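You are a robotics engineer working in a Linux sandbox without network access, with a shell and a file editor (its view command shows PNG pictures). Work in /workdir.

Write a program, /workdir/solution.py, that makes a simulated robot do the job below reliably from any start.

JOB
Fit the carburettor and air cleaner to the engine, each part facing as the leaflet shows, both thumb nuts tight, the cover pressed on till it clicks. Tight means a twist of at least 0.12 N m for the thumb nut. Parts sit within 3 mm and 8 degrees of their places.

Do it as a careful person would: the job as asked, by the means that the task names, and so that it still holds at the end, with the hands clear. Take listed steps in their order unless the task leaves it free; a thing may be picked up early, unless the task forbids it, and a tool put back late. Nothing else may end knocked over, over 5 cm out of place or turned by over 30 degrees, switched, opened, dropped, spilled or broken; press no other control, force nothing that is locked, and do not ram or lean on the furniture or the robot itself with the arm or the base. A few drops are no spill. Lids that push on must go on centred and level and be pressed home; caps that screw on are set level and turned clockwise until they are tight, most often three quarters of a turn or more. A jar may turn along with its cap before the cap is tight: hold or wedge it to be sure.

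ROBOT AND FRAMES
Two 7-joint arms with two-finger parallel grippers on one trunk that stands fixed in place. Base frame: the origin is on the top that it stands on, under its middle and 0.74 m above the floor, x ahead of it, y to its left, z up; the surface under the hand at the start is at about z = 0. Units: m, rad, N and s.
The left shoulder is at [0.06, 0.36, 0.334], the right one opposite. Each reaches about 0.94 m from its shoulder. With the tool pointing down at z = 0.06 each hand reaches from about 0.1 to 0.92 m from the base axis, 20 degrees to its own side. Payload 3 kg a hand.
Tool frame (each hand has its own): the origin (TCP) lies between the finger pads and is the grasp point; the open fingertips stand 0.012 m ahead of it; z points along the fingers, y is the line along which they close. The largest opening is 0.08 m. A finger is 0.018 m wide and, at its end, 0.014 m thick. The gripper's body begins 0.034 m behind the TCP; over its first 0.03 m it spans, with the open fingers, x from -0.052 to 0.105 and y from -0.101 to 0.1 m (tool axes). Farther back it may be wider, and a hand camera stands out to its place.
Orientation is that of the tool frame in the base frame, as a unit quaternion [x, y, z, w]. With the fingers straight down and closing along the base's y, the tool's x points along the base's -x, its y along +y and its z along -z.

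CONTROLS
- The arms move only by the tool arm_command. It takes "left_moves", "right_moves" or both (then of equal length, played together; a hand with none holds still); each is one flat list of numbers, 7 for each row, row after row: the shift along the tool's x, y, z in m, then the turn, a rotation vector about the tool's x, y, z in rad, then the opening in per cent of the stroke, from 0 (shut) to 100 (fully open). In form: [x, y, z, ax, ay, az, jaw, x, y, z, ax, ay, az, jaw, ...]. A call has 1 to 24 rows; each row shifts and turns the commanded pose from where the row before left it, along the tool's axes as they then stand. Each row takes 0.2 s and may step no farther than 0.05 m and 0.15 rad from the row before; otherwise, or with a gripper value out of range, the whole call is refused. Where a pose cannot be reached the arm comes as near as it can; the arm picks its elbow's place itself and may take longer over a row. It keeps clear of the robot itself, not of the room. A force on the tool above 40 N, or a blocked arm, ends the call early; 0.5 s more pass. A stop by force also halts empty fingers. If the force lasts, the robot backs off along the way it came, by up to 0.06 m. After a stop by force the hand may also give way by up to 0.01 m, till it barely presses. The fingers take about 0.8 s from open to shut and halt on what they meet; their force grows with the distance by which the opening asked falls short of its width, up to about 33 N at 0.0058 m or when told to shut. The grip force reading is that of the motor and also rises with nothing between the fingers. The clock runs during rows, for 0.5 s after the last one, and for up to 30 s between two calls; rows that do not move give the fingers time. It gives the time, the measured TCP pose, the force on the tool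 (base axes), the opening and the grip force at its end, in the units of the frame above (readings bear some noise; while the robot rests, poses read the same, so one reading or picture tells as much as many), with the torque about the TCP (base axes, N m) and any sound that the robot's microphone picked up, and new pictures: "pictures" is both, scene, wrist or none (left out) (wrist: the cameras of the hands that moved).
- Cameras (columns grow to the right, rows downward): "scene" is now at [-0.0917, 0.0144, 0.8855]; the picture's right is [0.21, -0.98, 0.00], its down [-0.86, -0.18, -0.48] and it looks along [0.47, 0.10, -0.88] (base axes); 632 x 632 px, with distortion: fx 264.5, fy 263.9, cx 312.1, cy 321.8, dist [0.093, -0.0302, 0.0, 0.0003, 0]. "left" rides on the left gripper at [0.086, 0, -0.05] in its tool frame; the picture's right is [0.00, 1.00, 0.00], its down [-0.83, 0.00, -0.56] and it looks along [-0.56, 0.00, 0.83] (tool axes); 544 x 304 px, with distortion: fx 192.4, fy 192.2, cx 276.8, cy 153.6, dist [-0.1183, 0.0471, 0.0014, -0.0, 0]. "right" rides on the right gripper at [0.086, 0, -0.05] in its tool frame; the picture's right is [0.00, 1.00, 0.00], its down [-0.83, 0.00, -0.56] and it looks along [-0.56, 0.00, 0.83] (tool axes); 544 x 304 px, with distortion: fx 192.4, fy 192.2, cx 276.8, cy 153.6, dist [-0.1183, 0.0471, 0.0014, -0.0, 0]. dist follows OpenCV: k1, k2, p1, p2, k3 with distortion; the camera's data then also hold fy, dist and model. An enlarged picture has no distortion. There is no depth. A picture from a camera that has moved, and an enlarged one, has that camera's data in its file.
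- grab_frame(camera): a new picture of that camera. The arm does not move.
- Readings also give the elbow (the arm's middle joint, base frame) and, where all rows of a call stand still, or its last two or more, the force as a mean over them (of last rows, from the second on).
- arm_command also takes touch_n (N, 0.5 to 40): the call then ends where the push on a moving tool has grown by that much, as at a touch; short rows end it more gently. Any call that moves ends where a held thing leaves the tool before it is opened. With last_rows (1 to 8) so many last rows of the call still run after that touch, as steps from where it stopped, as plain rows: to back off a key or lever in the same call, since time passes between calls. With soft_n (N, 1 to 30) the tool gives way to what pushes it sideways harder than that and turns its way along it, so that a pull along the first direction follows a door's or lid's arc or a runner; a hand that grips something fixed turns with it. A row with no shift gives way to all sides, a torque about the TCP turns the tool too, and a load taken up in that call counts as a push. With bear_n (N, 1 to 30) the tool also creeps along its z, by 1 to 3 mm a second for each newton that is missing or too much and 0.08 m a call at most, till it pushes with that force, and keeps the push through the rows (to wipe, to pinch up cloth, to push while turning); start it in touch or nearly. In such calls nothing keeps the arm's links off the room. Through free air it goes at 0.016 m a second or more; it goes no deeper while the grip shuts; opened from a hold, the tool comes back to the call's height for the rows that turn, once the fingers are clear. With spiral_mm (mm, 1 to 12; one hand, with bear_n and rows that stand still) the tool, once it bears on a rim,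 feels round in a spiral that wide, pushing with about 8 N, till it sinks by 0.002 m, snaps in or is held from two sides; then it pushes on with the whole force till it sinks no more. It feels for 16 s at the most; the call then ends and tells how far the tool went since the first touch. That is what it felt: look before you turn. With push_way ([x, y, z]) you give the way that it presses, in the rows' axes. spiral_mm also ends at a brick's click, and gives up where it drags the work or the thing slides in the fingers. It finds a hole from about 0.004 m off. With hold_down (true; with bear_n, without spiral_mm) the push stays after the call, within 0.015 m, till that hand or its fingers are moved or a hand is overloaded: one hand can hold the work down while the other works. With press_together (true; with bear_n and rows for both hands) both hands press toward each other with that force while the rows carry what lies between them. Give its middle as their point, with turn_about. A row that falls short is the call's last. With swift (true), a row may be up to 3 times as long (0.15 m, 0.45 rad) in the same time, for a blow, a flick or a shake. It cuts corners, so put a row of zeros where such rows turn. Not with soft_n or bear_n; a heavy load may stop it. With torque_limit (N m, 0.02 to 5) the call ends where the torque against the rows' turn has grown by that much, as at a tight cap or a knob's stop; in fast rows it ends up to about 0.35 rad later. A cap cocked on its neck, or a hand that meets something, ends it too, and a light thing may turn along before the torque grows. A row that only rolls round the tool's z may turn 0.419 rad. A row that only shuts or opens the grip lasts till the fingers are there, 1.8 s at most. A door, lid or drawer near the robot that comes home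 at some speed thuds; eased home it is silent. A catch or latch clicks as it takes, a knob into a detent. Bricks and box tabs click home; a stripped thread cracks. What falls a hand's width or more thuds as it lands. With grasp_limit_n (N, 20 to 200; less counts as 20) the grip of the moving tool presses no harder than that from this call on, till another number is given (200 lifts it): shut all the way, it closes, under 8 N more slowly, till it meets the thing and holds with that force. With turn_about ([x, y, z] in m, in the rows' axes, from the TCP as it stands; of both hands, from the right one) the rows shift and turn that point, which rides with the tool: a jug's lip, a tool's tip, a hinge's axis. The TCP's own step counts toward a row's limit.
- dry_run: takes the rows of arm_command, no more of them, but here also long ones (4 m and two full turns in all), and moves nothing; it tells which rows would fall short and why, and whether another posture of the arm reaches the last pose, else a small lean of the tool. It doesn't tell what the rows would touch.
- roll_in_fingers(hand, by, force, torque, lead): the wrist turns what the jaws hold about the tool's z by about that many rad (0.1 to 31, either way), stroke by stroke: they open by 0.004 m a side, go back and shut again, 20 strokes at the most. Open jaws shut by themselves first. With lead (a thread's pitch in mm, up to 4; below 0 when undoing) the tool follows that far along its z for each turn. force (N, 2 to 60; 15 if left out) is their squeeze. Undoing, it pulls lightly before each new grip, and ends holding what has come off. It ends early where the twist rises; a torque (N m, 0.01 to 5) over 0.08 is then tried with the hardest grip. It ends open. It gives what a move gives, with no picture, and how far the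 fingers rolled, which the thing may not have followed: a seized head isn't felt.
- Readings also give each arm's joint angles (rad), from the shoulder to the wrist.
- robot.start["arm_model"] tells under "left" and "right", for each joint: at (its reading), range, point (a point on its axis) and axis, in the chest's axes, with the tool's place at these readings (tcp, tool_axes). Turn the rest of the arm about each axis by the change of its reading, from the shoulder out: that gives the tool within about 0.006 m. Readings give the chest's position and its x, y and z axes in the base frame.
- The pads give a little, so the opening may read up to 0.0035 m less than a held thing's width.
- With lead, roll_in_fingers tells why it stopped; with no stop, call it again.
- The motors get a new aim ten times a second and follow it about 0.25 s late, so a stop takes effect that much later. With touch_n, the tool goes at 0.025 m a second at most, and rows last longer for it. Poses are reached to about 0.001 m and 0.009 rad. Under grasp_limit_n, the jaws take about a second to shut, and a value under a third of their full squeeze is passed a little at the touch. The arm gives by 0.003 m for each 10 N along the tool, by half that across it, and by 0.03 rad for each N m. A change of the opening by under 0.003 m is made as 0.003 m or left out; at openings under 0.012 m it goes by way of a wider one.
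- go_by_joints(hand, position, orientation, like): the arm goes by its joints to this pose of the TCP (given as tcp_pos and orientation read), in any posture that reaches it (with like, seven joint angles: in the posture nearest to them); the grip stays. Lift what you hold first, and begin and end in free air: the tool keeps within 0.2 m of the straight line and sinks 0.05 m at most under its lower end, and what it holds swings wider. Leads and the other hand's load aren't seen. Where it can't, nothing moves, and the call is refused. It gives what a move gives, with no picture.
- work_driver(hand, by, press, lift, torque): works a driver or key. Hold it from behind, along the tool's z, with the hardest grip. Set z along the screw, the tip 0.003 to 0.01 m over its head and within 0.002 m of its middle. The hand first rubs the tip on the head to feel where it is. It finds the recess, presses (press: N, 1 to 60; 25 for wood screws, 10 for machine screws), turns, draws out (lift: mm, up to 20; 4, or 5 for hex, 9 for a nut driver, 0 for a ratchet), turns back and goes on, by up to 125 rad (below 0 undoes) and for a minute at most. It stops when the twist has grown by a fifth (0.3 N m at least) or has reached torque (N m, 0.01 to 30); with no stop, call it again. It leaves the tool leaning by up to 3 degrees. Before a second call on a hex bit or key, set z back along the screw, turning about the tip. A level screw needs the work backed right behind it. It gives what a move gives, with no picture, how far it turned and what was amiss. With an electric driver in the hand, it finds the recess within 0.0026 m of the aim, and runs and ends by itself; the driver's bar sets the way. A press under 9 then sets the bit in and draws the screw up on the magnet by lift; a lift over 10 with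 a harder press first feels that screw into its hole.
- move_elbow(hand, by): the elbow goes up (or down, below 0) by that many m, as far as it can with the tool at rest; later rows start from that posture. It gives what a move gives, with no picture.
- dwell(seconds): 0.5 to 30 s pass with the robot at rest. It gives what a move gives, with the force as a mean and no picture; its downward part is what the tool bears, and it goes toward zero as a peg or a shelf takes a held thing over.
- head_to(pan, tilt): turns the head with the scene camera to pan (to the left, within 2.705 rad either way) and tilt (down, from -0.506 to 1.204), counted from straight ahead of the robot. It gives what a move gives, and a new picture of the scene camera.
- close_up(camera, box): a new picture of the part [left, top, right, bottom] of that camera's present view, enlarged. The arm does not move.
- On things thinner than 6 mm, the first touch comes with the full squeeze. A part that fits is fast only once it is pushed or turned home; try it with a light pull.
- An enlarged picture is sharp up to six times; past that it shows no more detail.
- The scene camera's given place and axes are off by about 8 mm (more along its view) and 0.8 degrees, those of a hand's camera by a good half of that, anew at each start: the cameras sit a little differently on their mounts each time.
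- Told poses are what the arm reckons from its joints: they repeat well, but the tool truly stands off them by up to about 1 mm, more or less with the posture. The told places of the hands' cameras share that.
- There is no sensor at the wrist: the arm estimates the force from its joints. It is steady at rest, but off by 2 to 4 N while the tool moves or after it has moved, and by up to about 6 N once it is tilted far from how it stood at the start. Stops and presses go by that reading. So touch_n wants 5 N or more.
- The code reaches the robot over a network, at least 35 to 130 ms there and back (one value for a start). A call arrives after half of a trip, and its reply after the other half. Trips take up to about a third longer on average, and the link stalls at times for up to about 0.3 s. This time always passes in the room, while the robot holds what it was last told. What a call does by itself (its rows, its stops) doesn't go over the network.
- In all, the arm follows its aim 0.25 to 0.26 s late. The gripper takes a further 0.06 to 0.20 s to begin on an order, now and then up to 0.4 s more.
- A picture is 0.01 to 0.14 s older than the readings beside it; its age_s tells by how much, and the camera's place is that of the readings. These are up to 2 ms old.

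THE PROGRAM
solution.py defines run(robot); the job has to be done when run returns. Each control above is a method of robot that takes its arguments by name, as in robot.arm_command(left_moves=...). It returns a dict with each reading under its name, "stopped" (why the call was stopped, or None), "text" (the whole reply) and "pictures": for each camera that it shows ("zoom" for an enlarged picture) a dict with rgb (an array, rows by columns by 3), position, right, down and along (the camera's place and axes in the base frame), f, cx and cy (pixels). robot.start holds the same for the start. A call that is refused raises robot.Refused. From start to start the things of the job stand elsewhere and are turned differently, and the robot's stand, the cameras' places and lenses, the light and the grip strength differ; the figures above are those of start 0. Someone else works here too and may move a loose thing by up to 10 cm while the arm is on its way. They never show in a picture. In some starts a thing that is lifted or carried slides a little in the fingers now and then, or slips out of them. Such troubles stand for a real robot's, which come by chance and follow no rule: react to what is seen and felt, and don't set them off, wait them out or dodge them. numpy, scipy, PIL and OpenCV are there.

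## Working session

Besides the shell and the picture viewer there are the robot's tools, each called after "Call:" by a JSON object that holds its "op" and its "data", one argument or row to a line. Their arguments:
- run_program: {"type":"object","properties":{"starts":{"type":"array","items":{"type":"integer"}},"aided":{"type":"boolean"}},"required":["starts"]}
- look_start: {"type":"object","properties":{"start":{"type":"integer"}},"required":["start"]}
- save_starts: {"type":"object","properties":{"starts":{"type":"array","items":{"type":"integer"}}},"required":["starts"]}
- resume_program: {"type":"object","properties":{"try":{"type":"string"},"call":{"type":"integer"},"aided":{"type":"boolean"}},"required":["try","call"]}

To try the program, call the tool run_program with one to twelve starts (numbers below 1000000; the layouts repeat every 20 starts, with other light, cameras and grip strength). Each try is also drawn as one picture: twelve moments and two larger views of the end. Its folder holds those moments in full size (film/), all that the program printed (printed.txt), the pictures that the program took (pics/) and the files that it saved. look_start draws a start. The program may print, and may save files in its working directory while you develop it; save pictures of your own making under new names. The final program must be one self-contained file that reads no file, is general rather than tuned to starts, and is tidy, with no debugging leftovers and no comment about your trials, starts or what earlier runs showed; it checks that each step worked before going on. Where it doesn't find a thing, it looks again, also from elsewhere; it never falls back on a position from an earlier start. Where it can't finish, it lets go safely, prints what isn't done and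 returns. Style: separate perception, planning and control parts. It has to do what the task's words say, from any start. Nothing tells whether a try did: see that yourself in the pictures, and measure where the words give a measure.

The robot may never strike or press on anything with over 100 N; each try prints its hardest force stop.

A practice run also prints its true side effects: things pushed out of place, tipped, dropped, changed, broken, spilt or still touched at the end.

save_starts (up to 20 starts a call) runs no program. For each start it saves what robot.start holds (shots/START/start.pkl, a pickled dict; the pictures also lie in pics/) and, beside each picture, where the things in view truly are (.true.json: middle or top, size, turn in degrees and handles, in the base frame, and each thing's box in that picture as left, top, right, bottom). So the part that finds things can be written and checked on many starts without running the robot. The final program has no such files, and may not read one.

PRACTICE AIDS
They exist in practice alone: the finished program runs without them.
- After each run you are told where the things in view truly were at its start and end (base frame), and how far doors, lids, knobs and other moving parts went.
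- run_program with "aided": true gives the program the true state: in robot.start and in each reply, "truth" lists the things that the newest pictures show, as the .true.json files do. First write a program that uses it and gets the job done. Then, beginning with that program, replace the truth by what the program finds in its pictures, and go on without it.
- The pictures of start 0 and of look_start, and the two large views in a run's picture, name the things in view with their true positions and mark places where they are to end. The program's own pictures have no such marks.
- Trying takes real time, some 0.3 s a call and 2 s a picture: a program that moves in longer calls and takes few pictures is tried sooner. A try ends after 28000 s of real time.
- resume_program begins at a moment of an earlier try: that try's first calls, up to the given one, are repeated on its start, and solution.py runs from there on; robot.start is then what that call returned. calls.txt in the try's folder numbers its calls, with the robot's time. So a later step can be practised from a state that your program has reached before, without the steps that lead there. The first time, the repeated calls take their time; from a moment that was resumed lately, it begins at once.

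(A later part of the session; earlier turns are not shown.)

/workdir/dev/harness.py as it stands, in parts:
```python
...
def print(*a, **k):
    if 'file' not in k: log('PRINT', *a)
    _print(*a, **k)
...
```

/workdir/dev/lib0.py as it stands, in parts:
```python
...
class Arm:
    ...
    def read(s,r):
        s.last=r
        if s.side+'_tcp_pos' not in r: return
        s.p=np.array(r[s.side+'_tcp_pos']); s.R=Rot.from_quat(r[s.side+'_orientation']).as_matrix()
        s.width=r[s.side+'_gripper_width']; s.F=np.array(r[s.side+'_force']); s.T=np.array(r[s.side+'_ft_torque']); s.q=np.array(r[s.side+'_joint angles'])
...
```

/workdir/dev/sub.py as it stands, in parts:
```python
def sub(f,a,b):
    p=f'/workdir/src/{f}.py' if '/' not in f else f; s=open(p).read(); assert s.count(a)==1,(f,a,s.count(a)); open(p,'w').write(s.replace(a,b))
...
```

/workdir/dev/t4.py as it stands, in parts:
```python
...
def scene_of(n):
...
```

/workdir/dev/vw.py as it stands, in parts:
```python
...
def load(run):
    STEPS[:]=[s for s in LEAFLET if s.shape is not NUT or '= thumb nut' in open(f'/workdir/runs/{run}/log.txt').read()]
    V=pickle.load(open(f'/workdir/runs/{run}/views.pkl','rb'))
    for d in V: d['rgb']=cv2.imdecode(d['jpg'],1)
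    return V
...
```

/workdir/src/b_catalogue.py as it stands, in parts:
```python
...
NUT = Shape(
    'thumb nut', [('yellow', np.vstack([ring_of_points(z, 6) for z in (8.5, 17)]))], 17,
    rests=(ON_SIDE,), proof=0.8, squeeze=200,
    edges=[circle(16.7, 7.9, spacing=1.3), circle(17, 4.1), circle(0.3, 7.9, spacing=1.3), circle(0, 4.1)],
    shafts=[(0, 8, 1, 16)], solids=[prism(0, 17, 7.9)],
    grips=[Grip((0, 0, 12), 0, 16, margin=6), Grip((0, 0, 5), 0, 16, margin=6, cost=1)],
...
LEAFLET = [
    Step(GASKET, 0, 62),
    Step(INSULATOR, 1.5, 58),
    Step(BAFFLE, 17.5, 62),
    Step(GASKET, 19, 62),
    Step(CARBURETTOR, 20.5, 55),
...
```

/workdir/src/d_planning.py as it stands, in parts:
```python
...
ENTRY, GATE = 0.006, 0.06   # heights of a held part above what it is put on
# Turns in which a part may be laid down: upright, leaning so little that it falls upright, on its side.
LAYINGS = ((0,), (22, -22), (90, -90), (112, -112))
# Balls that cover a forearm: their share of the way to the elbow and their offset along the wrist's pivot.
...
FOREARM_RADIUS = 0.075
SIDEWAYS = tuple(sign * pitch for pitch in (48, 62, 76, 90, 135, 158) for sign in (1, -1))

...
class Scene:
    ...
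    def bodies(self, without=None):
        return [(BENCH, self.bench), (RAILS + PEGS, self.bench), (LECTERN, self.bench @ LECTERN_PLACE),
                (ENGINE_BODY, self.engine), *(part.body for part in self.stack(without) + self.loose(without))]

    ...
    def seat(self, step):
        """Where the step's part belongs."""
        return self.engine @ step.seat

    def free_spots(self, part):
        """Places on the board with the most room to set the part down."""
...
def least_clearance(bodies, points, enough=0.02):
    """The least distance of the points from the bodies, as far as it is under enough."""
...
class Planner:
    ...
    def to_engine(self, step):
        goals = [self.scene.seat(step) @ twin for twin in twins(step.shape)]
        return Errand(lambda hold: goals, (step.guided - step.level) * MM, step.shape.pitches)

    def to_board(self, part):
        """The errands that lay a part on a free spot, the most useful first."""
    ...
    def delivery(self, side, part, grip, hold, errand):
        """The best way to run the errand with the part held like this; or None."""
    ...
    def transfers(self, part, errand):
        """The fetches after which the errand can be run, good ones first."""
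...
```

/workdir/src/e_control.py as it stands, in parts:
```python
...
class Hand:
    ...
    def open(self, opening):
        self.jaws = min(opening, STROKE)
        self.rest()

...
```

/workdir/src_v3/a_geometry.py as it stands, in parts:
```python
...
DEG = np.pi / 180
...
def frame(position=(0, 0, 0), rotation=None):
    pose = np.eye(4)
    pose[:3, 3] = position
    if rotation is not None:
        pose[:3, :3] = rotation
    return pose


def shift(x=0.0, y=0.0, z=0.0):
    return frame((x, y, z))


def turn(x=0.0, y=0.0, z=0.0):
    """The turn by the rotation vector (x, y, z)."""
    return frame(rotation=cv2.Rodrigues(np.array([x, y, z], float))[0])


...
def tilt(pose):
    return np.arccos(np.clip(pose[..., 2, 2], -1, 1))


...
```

```bash
cd /workdir && cat dev/t22.py; cat dev/sub.py
```

```text
exec(open('/workdir/dev/t4.py').read().split("if __name__")[0])
rng=np.random.default_rng(int(sys.argv[1]))
for trial in range(int(sys.argv[2])):
    n=int(rng.integers(20)); sc=scene_of(n); pl=Planner(pickle.load(open(f'shots/{n}/start.pkl','rb')),sc); y0=sc.engine[1,3]
    for step,part in list(zip(LEAFLET,sc.parts))[:6]: part.pose=sc.seat(step); part.step=step
    part=sc.parts[6]; step=LEAFLET[6]
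    while True:
        p=np.array([rng.uniform(.16,.5),y0+rng.uniform(-.25,.25),0]); p[2]=(.01 if p[0]>.225 else 0)+.0085
        if least_clearance(sc.bodies(part)[1:]+pl.plinths,p[None])>.012 and abs(p[0]-.225)>.01: break
    rest=[ON_SIDE,UPSIDE_DOWN][trial%2]; part.pose=frame(p)@turn(z=rng.uniform(0,6.3))@rest@frame(-NUT.middle)
    out='%2d %s (%.2f %.2f)'%(n,'SU'[trial%2],p[0],p[1]-y0); t0=time.time()
    for k in range(6):
        for kind,errand in enumerate([pl.to_engine(step)]+pl.to_board(part)):
            f=next(pl.transfers(part,errand),None)
            if f: break
        if not f: out+=' NONE'; break
        if kind==0: out+=' done'; break
        d=pl.delivery(f.side,part,f.grip,f.hold,errand)
        out+=' | k%d %s z%d %2.0f/%2.0f (%.2f %.2f) d%.0f'%(kind,f.side[0],f.grip.point[2],180-tilt(part.pose@f.hold)/DEG,180-tilt(d.goal@f.hold)/DEG,d.goal[0,3],d.goal[1,3]-y0,d.drop*1000)
        c=apply(d.goal,NUT.middle[None])[0]; c[2]=.0185; z=d.goal[:3,2].copy()
        if kind<=2: R=np.eye(4)
        else: R=turn(z=np.arctan2(z[1],z[0]))@turn(y=np.pi/2)@turn(z=rng.uniform(0,6))
        part.pose=frame(c)@R@frame(-NUT.middle)
    print(out,'%.0fs'%(time.time()-t0))
def sub(f,a,b):
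    p=f'/workdir/src/{f}.py' if '/' not in f else f; s=open(p).read(); assert s.count(a)==1,(f,a,s.count(a)); open(p,'w').write(s.replace(a,b))
def cut(f,a,b,new):
    p=f'/workdir/src/{f}.py'; s=open(p).read(); i=s.index(a); j=s.index(b,i); open(p,'w').write(s[:i]+new+s[j:])
```

```bash
cd /workdir && cat dev/t4.py; cat dev/off.py; cat dev/build.sh; python3 - <<'E'
import pickle,numpy as np
L=pickle.load(open('/workdir/dev/layouts.pkl','rb'))
for n in range(20):
    print(n,[(np.round(t['centre'],3).tolist(),t['tilt'],t['yaw']) for t in L[n] if 'nut' in t['name']])
E
```

```text
exec(open('/workdir/dev/off.py').read())
import os
L=pickle.load(open('dev/layouts.pkl','rb'))
def scene_of(n):
    T=L[n]; y0=[t for t in T if t['name']=='filter base'][0]['centre'][1]+.195; y0=round(y0*20)/20
    sc=Scene(); sc.engine=sc.bench=shift(.375,y0,.098)@turn(z=-np.pi/2)
    for name,sh in SH.items():
        ts=[t for t in T if t['name']==name]
        for part,t in zip([p for p in sc.parts if p.shape is sh],ts):
            c=np.array(t['centre'])
            if sh is BAFFLE: c[2]=.02
            lean=turn(y=-t['tilt']*DEG) if c[0]<.4 else turn(y=t['tilt']*DEG)
            if sh in(COVER,ELEMENT) and abs(c[1]-y0)>.37 and .25<c[0]<.5: lean=turn(x=t['tilt']*DEG)
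            if sh is NUT and t['tilt']>60: part.pose=frame(c)@turn(z=t['yaw']*DEG)@ON_SIDE@frame(-sh.middle); continue
            part.pose=frame(c)@lean@turn(z=t['yaw']*DEG)@frame(-sh.middle)
    return sc
if __name__=='__main__':
  for n in map(int,sys.argv[1:]):
    sc=scene_of(n); pl=Planner(pickle.load(open(f'shots/{n}/start.pkl','rb')),sc); print('layout',n)
    for step,part in zip(LEAFLET,sc.parts):
        if part.pose is None: print('  missing',step.shape.name); part.pose=sc.seat(step); part.step=step; continue
        t0=time.time(); seat=sc.seat(step)
        for kind,errand in enumerate([pl.to_engine(step)]+pl.to_board(part)):
            f=next(pl.transfers(part,errand),None)
            if f:
                d=pl.delivery(f.side,part,f.grip,f.hold,errand); g=part.pose@f.hold
                print('  %-17s %.1fs kind %d %-5s ang %3d relpitch %3.0f tilt %2.0f cost %.2f+%.2f drop %2.0f back %3.0f'%(step.shape.name,time.time()-t0,kind,f.side,f.grip.angle,180-tilt(f.hold)/DEG,180-tilt(g)/DEG,f.cost,d.cost,d.drop*1000,np.linalg.norm((d.gate-d.goal@f.hold)[:2,3])*1000),f.joints.round(1),d.goal[:3,3]*1000 if kind else '')
                break
        else: print('  %-17s %.1fs NONE'%(step.shape.name,time.time()-t0))
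        part.pose=seat; part.step=step
        if os.environ.get('PUSH') and step.shape is not NUT:
            w=pl.push('left',part); print('       push',w and ((w.goal[:3,3]-sc.engine[:3,3])*1000-(0,0,12),w.drop*1000-step.shape.height*1000))
import pickle,sys,time,glob
exec(''.join(open(f'/workdir/src/{n}.py').read() for n in('a_geometry','b_catalogue','c_perception','d_planning')))
np.set_printoptions(precision=2,suppress=True,linewidth=170)
SH={'intake gasket':GASKET,'insulator block':INSULATOR,'baffle plate':BAFFLE,'new carburettor':CARBURETTOR,'filter base':BASE,'thumb nut':NUT,'pleated element':ELEMENT,'pre-filter sleeve':SLEEVE,'filter cover':COVER,'short engine':ENGINE}
def mk(z,mount=None): return View(z,frame(z['p'],z['R']),z['width'],CAMERA_MOUNT if mount is None else mount,np.zeros(3,np.float32))
def overlay(view,shape,pose,up=2,screens=()):
    im=cv2.resize(view.rgb,None,fx=up,fy=up,interpolation=cv2.INTER_CUBIC)
    e=visible_edges(shape,pose,view,screens); px,n=project_edges(view,inverse(view.camera)@pose,e)
    pixel=view.pixel_size(pose[:3,3]); off,f=nearest_edges(view,px,n,max(0.7e-3/pixel,1.5)); g=max(1,.35e-3/pixel)
    for p,o,k in zip(px,off,f): cv2.circle(im,tuple(np.round(((p+.5)*up-.5)*16).astype(int)),20,(0,255,255) if k and abs(o)<1.3*g else (255,0,255),-1,cv2.LINE_AA,4)
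    return im,(px+.5)*up
def crop(im,px,size=300,pad=0.12):
    lo,hi=px.min(0),px.max(0); c=(lo+hi)/2; h=max(hi-lo)*(.5+pad); s=size/2/h
    return cv2.warpAffine(im,np.array([[s,0,size/2-s*c[0]],[0,s,size/2-s*c[1]]]),(size,size),flags=cv2.INTER_AREA)
def tile(ims,cols,name='pics/a.png'):
    ims=list(ims)
    while len(ims)%cols: ims.append(ims[0]*0)
    cv2.imwrite('/workdir/'+name,np.vstack([np.hstack(ims[k:k+cols]) for k in range(0,len(ims),cols)])[...,::-1])
def label(im,t):
    im=im.copy(); cv2.putText(im,t,(3,13),0,0.45,(0,0,0),3); cv2.putText(im,t,(3,13),0,0.45,(255,255,255),1); return im
#!/bin/bash
# build.sh final | build.sh [extra files]
cd /workdir
if [ "$1" = final ]; then cat src/[a-f]_*.py > solution.py; else cat src/[a-f]_*.py dev/harness.py "$@" > solution.py; fi
python3 -c "import ast;ast.parse(open('/workdir/solution.py').read())" && wc -l solution.py
0 [([0.206, 0.206, 0.008], 90, -90.0), ([0.185, 0.012, 0.009], 0, -80.0)]
1 [([0.382, 0.365, 0.019], 0, 5.0), ([0.185, 0.073, 0.009], 0, 144.0)]
2 [([0.286, 0.106, 0.019], 0, -172.0), ([0.229, -0.039, 0.019], 0, -91.0)]
3 [([0.262, 0.11, 0.019], 0, -90.0), ([0.201, -0.115, 0.009], 0, -100.0)]
4 [([0.33, 0.256, 0.019], 0, 81.0), ([0.174, -0.205, 0.009], 0, -173.0)]
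5 [([0.256, -0.016, 0.019], 0, 81.0), ([0.207, -0.146, 0.009], 0, -154.0)]
6 [([0.442, 0.271, 0.019], 0, 10.0), ([0.18, 0.026, 0.009], 0, 162.0)]
7 [([0.33, 0.222, 0.019], 0, -81.0), ([0.26, -0.151, 0.019], 0, 40.0)]
8 [([0.41, 0.362, 0.019], 0, -158.0), ([0.208, 0.064, 0.009], 0, 29.0)]
9 [([0.234, 0.151, 0.019], 0, -140.0), ([0.205, 0.017, 0.009], 0, 17.0)]
10 [([0.272, 0.252, 0.019], 0, -76.0), ([0.27, 0.16, 0.019], 0, -115.0)]
11 [([0.318, 0.314, 0.019], 0, 118.0), ([0.175, -0.044, 0.009], 0, -179.0)]
12 [([0.375, 0.338, 0.019], 0, -75.0), ([0.182, -0.015, 0.009], 0, 108.0)]
13 [([0.247, 0.145, 0.019], 0, -126.0), ([0.236, 0.041, 0.019], 0, -146.0)]
14 [([0.253, 0.131, 0.019], 0, 75.0), ([0.167, -0.121, 0.009], 0, 9.0)]
15 [([0.366, 0.37, 0.019], 0, 46.0), ([0.247, 0.028, 0.019], 0, -79.0)]
16 [([0.287, 0.132, 0.019], 0, -2.0), ([0.194, 0.059, 0.009], 0, -163.0)]
17 [([0.233, -0.058, 0.019], 0, 115.0), ([0.178, -0.143, 0.009], 0, -46.0)]
18 [([0.28, 0.132, 0.019], 0, -107.0), ([0.274, 0.044, 0.019], 0, 93.0)]
19 [([0.229, -0.096, 0.019], 0, -42.0)]
```

```bash
cd /workdir && cat > dev/t23.py <<'E'
exec(open('/workdir/dev/t4.py').read().split("if __name__")[0])
n=int(sys.argv[1]); sc=scene_of(n); pl=Planner(pickle.load(open(f'shots/{n}/start.pkl','rb')),sc); y0=sc.engine[1,3]
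for step,part in list(zip(LEAFLET,sc.parts))[:6]: part.pose=sc.seat(step); part.step=step
part=sc.parts[6]; step=LEAFLET[6]
for p in eval(sys.argv[2]):
    p=np.array([p[0],y0+p[1],(.01 if p[0]>.225 else 0)+.0085]); out='(%.2f %.2f) room %.0f:'%(p[0],p[1]-y0,1000*least_clearance(sc.bodies(part)[1:]+pl.plinths,p[None],.2)); t0=time.time()
    for yaw in range(0,360,45):
        part.pose=frame(p)@turn(z=yaw*DEG)@turn(y=np.pi/2)@frame(-NUT.middle)
        e=replace(pl.to_engine(step),pitches=(40,-40,46,-46,52,-52,58,-58))
        f=next(pl.transfers(part,e),None)
        if f:
            d=pl.delivery(f.side,part,f.grip,f.hold,e)
            out+=' | %3d %s z%2d %2.0f/%+3.0f'%(yaw,f.side[0],f.grip.point[2],180-tilt(part.pose@f.hold)/DEG,(180-tilt(f.hold)/DEG)*np.sign(f.hold[2,0]))
        else: out+=' | %3d     -       '%yaw
    print(out,'%.0fs'%(time.time()-t0))
E
python3 dev/t23.py 0 "[(.206,.056),(.3,.2),(.38,.25)]" & python3 dev/t23.py 0 "[(.3,-.2),(.38,-.25),(.26,0)]"; wait; grep -n "thumb nut" runs/018_start60/log.txt | head -20
```

```text
(0.21 0.06) room 54: |   0     -        |  45     -        |  90     -        | 135     -        | 180     -        | 225     -        | 270     -        | 315     -        0s
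(0.30 0.20) room 8: |   0     -        |  45     -        |  90 l z12 50/-40 | 135     -        | 180     -        | 225     -        | 270     -        | 315     -        1s
(0.38 0.25) room 58: |   0 l z12 32/-58 |  45 l z12 32/-58 |  90 l z12 32/-58 | 135     -        | 180 r z12 32/-58 | 225     -        | 270 l z12 32/-58 | 315 l z12 32/-58 2s
(0.30 -0.20) room 31: |   0     -        |  45     -        |  90     -        | 135 r z12 32/-58 | 180     -        | 225     -        | 270     -        | 315     -        1s
(0.38 -0.25) room 56: |   0 r z12 32/-58 |  45 r z12 32/-58 |  90 r z12 32/-58 | 135     -        | 180 r z 5 32/-58 | 225 l z12 32/-58 | 270 l z12 32/-58 | 315 r z12 32/-58 2s
(0.26 0.00) room 50: |   0     -        |  45     -        |  90     -        | 135     -        | 180 r z12 32/-58 | 225 l z12 32/-58 | 270     -        | 315     -        1s
28:  23.1    v18 seek identify thumb nut sup 0.90 col 0.76 [205.1 201.2  17.9] tilt 90.2 yaw 90.8 ERR [-0.9 -4.8  9.9] true tilt 90 yaw -90.0
51:  57.4    v33 seek identify thumb nut sup 0.91 col 0.86 [181.4  10.6  10.3] tilt 0.0 yaw 0.0 ERR [-3.6 -1.4  1.3] true tilt 0 yaw -80.0
228: 246.7 ===== thumb nut cpu 14.5 real 505
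229: 246.7 PLAN thumb nut right angle 0 relpitch 90 tilt 0 cost 1.54 [ 1.3  0.  -0.1  2.1  0.   1.   1.2]
232: 253.5    v70 pick track thumb nut sup 0.97 col 0.74 [205.9 206.4  10.7] tilt 91.8 yaw 90.1 ERR [-0.1  0.4  2.7] true tilt 90 yaw -90.0
234: 256.9    v71 pick track thumb nut sup 0.99 col 0.50 [207.2 206.4  10.2] tilt 91.4 yaw 90.0 ERR [1.2 0.4 2.2] true tilt 90 yaw -90.0
235: 256.9    v71 pick refine thumb nut sup 0.92 col 0.51 [205.4 206.4  11.6] tilt 92.1 yaw 90.0 ERR [-0.6  0.4  3.6] true tilt 90 yaw -90.0
236: 256.9    v71 pick settle thumb nut sup 0.92 col 0.51 [205.4 206.4  11.6] tilt 92.1 yaw 90.0 ERR [-0.6  0.4  3.6] true tilt 90 yaw -90.0
249: 278.3    v72 inspect track thumb nut sup 0.91 col 0.95 [ 413.  -118.8   19.3] tilt 91.1 yaw 179.9 ERR [-2.  -1.8  1.3] true tilt 90 yaw 0.0
250: 278.3 PRINT thumb nut: it had to be laid out afresh
251: 278.3 PLAN thumb nut right angle 0 relpitch 104 tilt 13 cost 1.37 [ 0.2 -0.4  0.3  2.6  0.4  0.9 -1.4]
254: 284.0    v73 pick track thumb nut sup 0.96 col 0.73 [ 414.4 -117.5   20.5] tilt 91.5 yaw 179.5 ERR [-0.6 -0.5  2.5] true tilt 90 yaw 0.0
256: 286.9    v74 pick track thumb nut sup 1.00 col 0.59 [ 414.1 -116.9   20.5] tilt 91.2 yaw 179.6 ERR [-0.9  0.1  2.5] true tilt 90 yaw 0.0
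257: 286.9    v74 pick refine thumb nut sup 0.96 col 0.59 [ 414.3 -117.9   21. ] tilt 91.5 yaw 179.4 ERR [-0.7 -0.9  3. ] true tilt 90 yaw 0.0
258: 286.9    v74 pick settle thumb nut sup 0.96 col 0.59 [ 414.3 -117.9   21. ] tilt 91.5 yaw 179.4 ERR [-0.7 -0.9  3. ] true tilt 90 yaw 0.0
269: 306.5 PRINT thumb nut: a move was stopped (stopped in row 4 (right hand): the arm was blocked; the commanded pose is now the measured one)
271: 307.5 PRINT thumb nut: a move was stopped (stopped in row 2 (right hand): the arm was blocked; the commanded pose is now the measured one)
273: 308.5 PRINT thumb nut: a move was stopped (stopped in row 2 (right hand): the arm was blocked; the commanded pose is now the measured one)
276: 310.6 PLAN thumb nut left angle 0 relpitch 180 tilt 22 cost 0.58 [-0.5 -0.4 -0.   2.5  0.4  1.2  0.9]
280: 320.0    v75 pick track thumb nut sup 0.90 col 0.87 [414.8 450.7  22.7] tilt 174.6 yaw -1.1 ERR [-0.2 -1.3  3.7] true tilt 0 yaw -113.0
```

```bash
cd /workdir && python3 - <<'E'
exec(open('dev/sub.py').read())
sub('d_planning',"""# Turns in which a part may be laid down: upright, leaning so little that it falls upright, on its side.
LAYINGS = ((0,), (22, -22), (90, -90), (112, -112))""","""# Turns in which a part may be laid down: upright, so that it falls upright, on its side, and so on.
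LAYINGS = ((0,), (28, -28), (90, -90), (120, -120), (180,))""")
sub('d_planning',"SIDEWAYS = tuple(sign * pitch for pitch in (48, 62, 76, 90, 135, 158) for sign in (1, -1))","SIDEWAYS = (-45, -53, 66, 74, 90, -104, 140, -140, 160, -160, 180)      # pitches on a part that has fallen over")
E
cat > dev/t23.py <<'E'
exec(open('/workdir/dev/t4.py').read().split("if __name__")[0])
n=int(sys.argv[1]); sc=scene_of(n); pl=Planner(pickle.load(open(f'shots/{n}/start.pkl','rb')),sc); y0=sc.engine[1,3]
for step,part in list(zip(LEAFLET,sc.parts))[:6]: part.pose=sc.seat(step); part.step=step
part=sc.parts[6]; step=LEAFLET[6]
part.pose=shift(.3,0,0)
print([np.round(s[:2,3]-(0,y0),2).tolist() for s in sc.free_spots(part)[::4]])
for p in eval(sys.argv[2])+[s[:2,3]-(0,y0) for s in sc.free_spots(part)[::4]]:
    p=np.array([p[0],y0+p[1],(.01 if p[0]>.225 else 0)+.008]); out='(%.2f %.2f) room %.0f:'%(p[0],p[1]-y0,1000*least_clearance(sc.bodies(part)[1:]+pl.plinths,p[None],.2)); t0=time.time()
    for yaw in range(0,360,45):
        part.pose=frame(p)@turn(z=yaw*DEG)@turn(y=np.pi/2)@frame(-NUT.middle)
        e=pl.to_board(part)[1]
        f=next(pl.transfers(part,e),None)
        if f:
            d=pl.delivery(f.side,part,f.grip,f.hold,e)
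            out+=' | %3d %s z%2d %2.0f/%2.0f'%(yaw,f.side[0],f.grip.point[2],180-tilt(part.pose@f.hold)/DEG,180-tilt(d.goal@f.hold)/DEG)
        else: out+=' | %3d     -      '%yaw
    print(out,'%.0fs'%(time.time()-t0))
E
python3 dev/t23.py 0 "[(.206,.056),(.26,0)]" > /tmp/a.txt & python3 dev/t23.py 7 "[(.206,.056),(.26,0)]"; wait; cat /tmp/a.txt
```

```text
[[0.42, 0.3], [0.45, 0.34], [0.42, 0.34], [0.45, 0.3], [0.45, 0.26], [0.46, -0.18]]
(0.21 0.06) room 54: |   0     -       |  45     -       |  90     -       | 135     -       | 180 r z12 16/46 | 225     -       | 270     -       | 315     -       1s
(0.26 0.00) room 50: |   0     -       |  45     -       |  90     -       | 135     -       | 180 l z12 16/46 | 225 l z12 37/25 | 270     -       | 315     -       2s
(0.41 0.30) room 102: |   0 l z12 16/46 |  45 l z12 16/46 |  90 l z12 16/46 | 135 l z12 16/46 | 180 r z12 16/46 | 225 l z12 16/46 | 270 l z12 37/25 | 315 l z12 16/46 3s
(0.45 0.34) room 88: |   0 l z12 16/46 |  45 l z12 16/46 |  90 l z12 16/46 | 135 l z12 16/46 | 180 l z12 16/46 | 225 l z12 16/46 | 270 l z12 16/46 | 315 l z12 16/46 3s
(0.41 0.34) room 89: |   0 l z12 16/46 |  45 l z12 16/46 |  90 l z12 16/46 | 135 l z12 16/46 | 180 l z12 16/46 | 225 l z12 16/46 | 270 l z12 37/25 | 315 l z12 16/46 3s
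(0.45 0.30) room 75: |   0 l z12 37/25 |  45 l z12 16/46 |  90 l z12 16/46 | 135 l z12 16/46 | 180 l z12 16/46 | 225 l z12 16/46 | 270 l z12 37/25 | 315 l z12 16/46 3s
(0.45 0.26) room 75: |   0 l z12 37/25 |  45 l z12 16/46 |  90 l z12 16/46 | 135 l z12 16/46 | 180 l z12 16/46 | 225 l z12 16/46 | 270 r z12 16/46 | 315 l z12 16/46 3s
(0.46 -0.18) room 75: |   0 r z12 37/25 |  45 r z12 16/46 |  90 r z 5 16/46 | 135     -       | 180 r z12 16/46 | 225 r z12 16/46 | 270 r z12 16/46 | 315 r z12 16/46 3s
[[0.42, 0.3], [0.45, 0.34], [0.42, -0.26], [0.42, 0.34], [0.45, 0.3], [0.45, 0.26]]
(0.21 0.06) room 54: |   0     -       |  45     -       |  90     -       | 135     -       | 180     -       | 225     -       | 270     -       | 315     -       1s
(0.26 0.00) room 50: |   0     -       |  45     -       |  90     -       | 135     -       | 180 r z12 16/46 | 225 r z12 16/46 | 270     -       | 315     -       2s
(0.41 0.30) room 102: |   0 l z12 16/46 |  45 l z12 16/46 |  90 l z12 16/46 | 135 l z12 16/46 | 180 l z12 16/46 | 225 l z12 16/46 | 270 l z12 37/25 | 315 l z12 37/25 3s
(0.45 0.34) room 88: |   0 l z12 16/46 |  45 l z12 16/46 |  90 l z12 16/46 | 135 l z12 16/46 | 180 l z12 16/46 | 225 l z12 16/46 | 270 l z12 16/46 | 315 l z12 16/46 3s
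(0.42 -0.26) room 92: |   0 r z12 24/38 |  45 r z12 24/38 |  90 l z12 16/46 | 135 l z12 16/46 | 180 l z12 16/46 | 225 r z12 16/46 | 270 r z12 16/46 | 315 r z12 24/38 3s
(0.41 0.34) room 89: |   0 l z12 16/46 |  45 l z12 16/46 |  90 l z12 16/46 | 135 l z12 16/46 | 180 l z12 16/46 | 225 l z12 16/46 | 270 l z12 37/25 | 315 l z12 37/25 3s
(0.45 0.30) room 75: |   0 l z12 37/25 |  45 l z12 16/46 |  90 l z12 16/46 | 135 l z12 16/46 | 180 l z12 16/46 | 225 l z12 16/46 | 270 l z12 16/46 | 315 l z12 16/46 3s
(0.45 0.26) room 75: |   0 l z12 37/25 |  45 l z12 16/46 |  90 l z12 16/46 | 135 l z12 16/46 | 180 l z12 16/46 | 225 l z12 16/46 | 270 l z12 16/46 | 315 l z12 16/46 3s
```

```bash
cd /workdir && sed -i 's/@turn(z=rng.uniform(0,6))$//' dev/t22.py && sed -i 's/        if kind<=2: R=np.eye(4)/        if kind<=2: R=np.eye(4)\n        elif kind==5: R=UPSIDE_DOWN/' dev/t22.py && (python3 dev/t22.py 1 24 > /tmp/a.txt & python3 dev/t22.py 2 24; wait; cat /tmp/a.txt)
```

```text
16 S (0.19 0.05) | k2 r z12 16/46 (0.45 0.26) d0 done 4s
 5 U (0.25 0.08) | k4 l z5 20/40 (0.45 0.34) d0 | k2 r z12 16/46 (0.42 -0.26) d0 done 8s
 5 S (0.49 0.09) | k3 l z5  0/ 0 (0.45 0.26) d0 | k2 l z12 16/46 (0.41 0.34) d0 done 4s
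 3 U (0.33 0.20) | k4 r z5 20/40 (0.42 -0.26) d0 | k2 l z5 37/25 (0.42 -0.26) d0 done 6s
19 S (0.47 -0.01) NONE 0s
 6 U (0.20 -0.20) | k4 r z5 20/40 (0.45 0.26) d0 | k3 l z12  0/ 0 (0.46 -0.18) d0 | k3 r z12 14/14 (0.45 0.26) d0 | k2 l z12 16/46 (0.41 0.34) d0 done 11s
 8 S (0.45 -0.03) NONE 0s
17 U (0.28 0.01) | k4 l z5 20/40 (0.45 0.34) d0 | k2 l z12 16/46 (0.41 0.34) d0 done 5s
 5 S (0.17 0.10) | k2 r z12 16/46 (0.42 -0.26) d0 done 2s
 2 U (0.47 0.17) | k4 l z5 20/40 (0.45 0.34) d0 | k2 l z12 16/46 (0.41 0.34) d0 done 9s
13 S (0.36 0.13) | k2 l z12 37/25 (0.42 -0.26) d0 done 2s
19 U (0.20 -0.24) | k4 l z5 20/40 (0.45 0.34) d0 | k2 l z12 16/46 (0.41 0.34) d0 done 4s
 7 S (0.48 0.13) NONE 0s
 1 U (0.49 -0.14) | k4 r z5 20/40 (0.42 -0.26) d1 | k2 l z12 37/25 (0.42 -0.26) d0 done 6s
19 S (0.17 -0.10) | k3 l z12 14/14 (0.45 0.30) d0 | k2 r z12 16/46 (0.42 -0.30) d0 done 4s
11 U (0.43 -0.24) | k4 r z5 20/40 (0.42 -0.26) d0 | k2 l z12 37/25 (0.42 -0.26) d0 done 16s
 9 S (0.44 -0.19) | k2 r z12 16/46 (0.42 -0.30) d0 done 3s
 0 U (0.49 -0.03) | k5 l z5 20/20 (0.42 -0.26) d0 | k4 r z5 20/40 (0.42 -0.26) d0 | k2 l z12 16/46 (0.41 0.34) d0 done 21s
 4 S (0.29 -0.07) NONE 0s
 0 U (0.16 -0.18) | k4 r z5 20/40 (0.42 -0.26) d0 | k2 l z12 16/46 (0.41 0.34) d0 done 14s
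15 S (0.26 0.20) | k2 r z5 16/46 (0.45 0.26) d3 done 2s
 8 U (0.18 -0.15) | k4 r z5 20/40 (0.42 -0.26) d0 | k2 r z12 16/46 (0.42 -0.30) d0 done 12s
19 S (0.18 -0.16) | k2 l z12 24/38 (0.45 0.34) d0 done 1s
15 U (0.45 0.15) | k4 l z5 20/40 (0.45 0.34) d0 | k2 l z12 16/46 (0.41 0.34) d0 done 5s
 9 S (0.48 -0.18) | k2 r z12 24/38 (0.42 -0.30) d0 done 2s
10 U (0.27 -0.04) | k4 r z5 20/40 (0.46 -0.18) d0 | k2 r z12 16/46 (0.46 -0.18) d0 done 5s
 5 S (0.35 -0.24) | k3 r z5 14/14 (0.45 0.34) d0 | k2 l z12 16/46 (0.41 0.34) d0 done 3s
 8 U (0.31 -0.18) NONE 2s
18 S (0.25 0.13) | k3 r z12  0/ 0 (0.41 0.30) d0 | k2 l z12 37/25 (0.38 -0.30) d0 done 4s
 4 U (0.32 0.24) | k4 l z5 20/40 (0.45 0.34) d0 | k2 l z12 16/46 (0.41 0.34) d0 done 16s
 1 S (0.34 -0.11) NONE 0s
14 U (0.49 0.01) NONE 2s
 8 S (0.47 -0.23) | k2 r z12 16/46 (0.42 -0.30) d0 done 2s
12 U (0.36 -0.12) | k4 r z5 20/40 (0.46 -0.18) d0 | k2 r z12 16/46 (0.45 0.26) d0 done 5s
11 S (0.33 0.13) NONE 0s
10 U (0.43 -0.15) | k4 r z5 20/40 (0.46 -0.18) d0 | k2 l z12 16/46 (0.41 0.34) d0 done 10s
 7 S (0.19 0.18) | k2 r z12 16/46 (0.45 0.34) d0 done 3s
 3 U (0.46 -0.01) NONE 1s
18 S (0.44 -0.11) | k2 r z12 37/25 (0.42 -0.26) d0 done 2s
 0 U (0.49 -0.17) | k4 r z5 20/40 (0.42 -0.26) d0 | k2 l z12 16/46 (0.41 0.34) d0 done 8s
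 6 S (0.17 0.09) | k2 r z12 16/46 (0.45 0.26) d0 done 4s
17 U (0.44 0.19) | k4 l z5 20/40 (0.45 0.26) d0 | k2 l z12 16/46 (0.41 0.34) d0 done 11s
 5 S (0.42 -0.14) NONE 0s
 4 U (0.18 0.16) | k4 l z5 20/40 (0.45 0.26) d0 | k2 l z12 16/46 (0.41 0.34) d0 done 13s
 2 S (0.27 0.10) | k3 r z12 14/14 (0.41 0.30) d0 | k2 l z12 16/46 (0.41 0.34) d0 done 4s
 7 U (0.25 -0.04) | k4 l z5 20/40 (0.45 0.34) d0 | k2 l z12 16/46 (0.41 0.34) d0 done 8s
 7 S (0.29 0.11) | k2 r z12 37/25 (0.45 0.34) d0 done 3s
12 U (0.28 0.02) | k4 r z5 20/40 (0.45 0.26) d0 | k3 l z12  0/ 0 (0.46 -0.18) d0 | k3 r z12 14/14 (0.45 0.26) d0 | k2 l z12 16/46 (0.41 0.34) d0 done 11s
```

```bash
cd /workdir && grep -h -B3 -i "leaves\|left the\|slipped\|no longer h" runs/01[78]_start*/log.txt | grep -v "   v[0-9]" | cut -c1-260 | head -70
```

```text
 224.7 #190 l arm 1  p [438.9 402.   67. ] F [-0.4  1.2  0.8] w 73.9 g 0 q [-0.1  0.2 -0.   2.8  0.   0.2 -0.4] 
 226.3 #191 l arm 5 {'touch_n': 7.0} p [439.7 402.2  46.9] F [0.7 0.3 0.5] w 73.9 g 0 q [-0.1  0.2 -0.   2.8  0.   0.1 -0.5] 
 228.0 #192 l arm 2 {'grasp_limit_n': 200} p [439.4 402.3  46.8] F [0.5 0.  0.2] w 58.0 g 28 q [-0.1  0.2 -0.   2.8  0.1  0.1 -0.5] 
 229.6 #193 l arm 4  p [438.6 402.2 126.3] F [-0.2  0.6  0. ] w 0.0 g 22 q [-0.1 -0.1 -0.   2.8 -0.   0.4 -0.4] stopped in row 4 (left hand): the held thing left the tool; the commanded pose is now the measured one
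--
 134.1 #109 l arm 1  p [310.7 414.7  45.2] F [ 0.2 -0.6  0.4] w 80.2 g 0 q [-0.2  0.1 -0.   2.9 -0.1  0.5 -0.1] 
 135.8 #110 l arm 5 {'touch_n': 7.0} p [303.7 415.   26.6] F [ 0.1 -0.6  0.7] w 80.2 g 0 q [-0.2  0.2 -0.   2.9 -0.2  0.4 -0. ] 
 137.6 #111 l arm 2 {'grasp_limit_n': 20.0} p [303.7 415.   26.6] F [-0.1 -0.5  0.8] w 67.6 g 18 q [-0.2  0.2 -0.   2.9 -0.2  0.4 -0. ] 
 139.1 #112 l arm 5  p [334.7 412.9 102. ] F [-0.1 -0.1  1.1] w 61.9 g 0 q [-0.2 -0.1 -0.   2.8 -0.1  0.7 -0.1] stopped in row 5 (left hand): the held thing left the tool; the commanded pose is now the measured one
--
 247.2 #210 r arm 1  p [ 498.1 -328.4   63.2] F [-0.7  2.7 -0.8] w 21.8 g 0 q [ 0.1  0.3 -0.   2.6  0.   0.3 -0.9] 
 248.7 #211 r arm 4 {'touch_n': 7.0} p [ 497.9 -328.4   43.3] F [ 0.7  1.1 -1. ] w 21.8 g 0 q [ 0.1  0.3 -0.   2.6  0.   0.2 -0.9] 
 250.4 #212 r arm 2 {'grasp_limit_n': 20.0} p [ 497.9 -328.4   43.2] F [ 0.8  1.2 -0.9] w 10.2 g 21 q [ 0.1  0.3 -0.   2.6  0.   0.2 -0.9] 
 251.7 #213 r arm 4  p [ 498.2 -328.   120.9] F [-0.1  2.4 -2.1] w 0.5 g 0 q [ 0.1  0.1  0.   2.6  0.   0.4 -0.9] stopped in row 4 (right hand): the held thing left the tool; the commanded pose is now the measured one
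--
 258.2 #197 r arm 2 {'grasp_limit_n': 200} p [428.5 -92.   26.6] F [ 0.4 -0.3  0.2] w 69.6 g 29 q [ 0.6  0.4 -0.   2.5  0.1  0.2 -0.2] 
 259.9 #198 r arm 5  p [427.5 -91.2 109.3] F [ 0.4  0.  -0.7] w 69.6 g 28 q [ 0.7  0.2 -0.   2.5  0.   0.4 -0.2] 
 261.6 #199 r arm 5  p [428.4 -90.6 300.1] F [ 1.   0.6 -1.6] w 69.6 g 29 q [ 0.7 -0.2 -0.   2.4 -0.   1.  -0.2] 
 263.2 #200 r go_ 0  p [411.8  31.6 290.5] F [ 1.4 -0.7 -0.3] w 20.1 g 0 q [ 0.8 -0.   0.1  2.2 -0.   1.  -0.5] heard: thud | stopped (right hand): the held thing left the tool; the commanded pose is now the measured one
--
 146.0 #125 l arm 1  p [224.7 311.   37.7] F [ 0.7  1.2 -0.3] w 54.4 g 0 q [ 0.3  0.1 -0.   3.  -0.   0.7  0.1] 
 147.4 #126 l arm 4 {'touch_n': 7.0} p [212.8 314.7  21.9] F [1.5 2.5 0.5] w 54.4 g 0 q [ 0.3  0.2 -0.   3.   0.   0.6  0. ] 
 148.7 #127 l arm 2 {'grasp_limit_n': 200} p [212.8 314.6  21.9] F [1.5 2.4 0.6] w 37.8 g 43 q [ 0.3  0.2 -0.   3.   0.   0.6  0. ] 
 150.0 #128 l arm 4  p [259.8 299.2  84.9] F [ 2.1  4.7 -2. ] w 10.9 g 0 q [ 0.3  0.  -0.   2.9 -0.   0.9  0.1] stopped in row 4 (left hand): the held thing left the tool; the commanded pose is now the measured one
 150.0 PRINT insulator block: a move was stopped (stopped in row 4 (left hand): the held thing left the tool; the commanded pose is now the measured one)
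--
 200.2 #172 l arm 4 {'touch_n': 7.0} p [466.4 283.7  45.5] F [ 0.8 -0.6  0. ] w 73.7 g 0 q [ 0.3  0.3 -0.1  2.7  0.1  0.2 -2. ] 
 201.5 #173 l arm 2 {'grasp_limit_n': 200} p [466.3 283.5  45.4] F [ 1.2 -0.5 -0.1] w 57.8 g 41 q [ 0.3  0.3 -0.1  2.7  0.1  0.2 -2. ] 
 202.9 #174 l arm 4  p [465.6 284.7 125.7] F [ 2.  -0.9 -2.4] w 57.8 g 41 q [ 0.3  0.  -0.1  2.7 -0.   0.4 -2. ] 
 204.5 #175 l arm 5  p [465.6 284.6 299.9] F [ 1.3 -1.  -0.3] w 21.0 g 0 q [ 0.3 -0.4 -0.1  2.5 -0.   1.  -1.9] heard: thud | stopped in row 5 (left hand): the held thing left the tool; the commanded pose is now the measured one
 204.5 PRINT carburettor: a move was stopped (stopped in row 5 (left hand): the held thing left the tool; the commanded pose is now the measured one)
--
 292.5 #246 r arm 2 {'grasp_limit_n': 200} p [271.9  44.5  28.8] F [1.1 1.3 0.7] w 14.9 g 41 q [ 1.3  0.4 -0.2  2.5 -0.6  0.2  1.7] 
 294.2 #247 r arm 5  p [257.1  44.3 109.2] F [-0.2  0.3 -0.5] w 14.9 g 41 q [ 1.2  0.1 -0.1  2.6 -0.5  0.3  1.6] 
 295.8 #248 r arm 5  p [256.5  44.5 299.9] F [1.3 0.5 0.7] w 14.9 g 41 q [ 1.3 -0.3 -0.1  2.5 -0.3  0.9  1.4] 
 297.3 #249 r go_ 0  p [265.3  45.4 295.3] F [ 1.4 -0.5  0.7] w 0.0 g 32 q [ 1.2 -0.3 -0.   2.5 -0.3  0.8  1.2] heard: thud | stopped (right hand): the held thing left the tool; the commanded pose is now the measured one
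```

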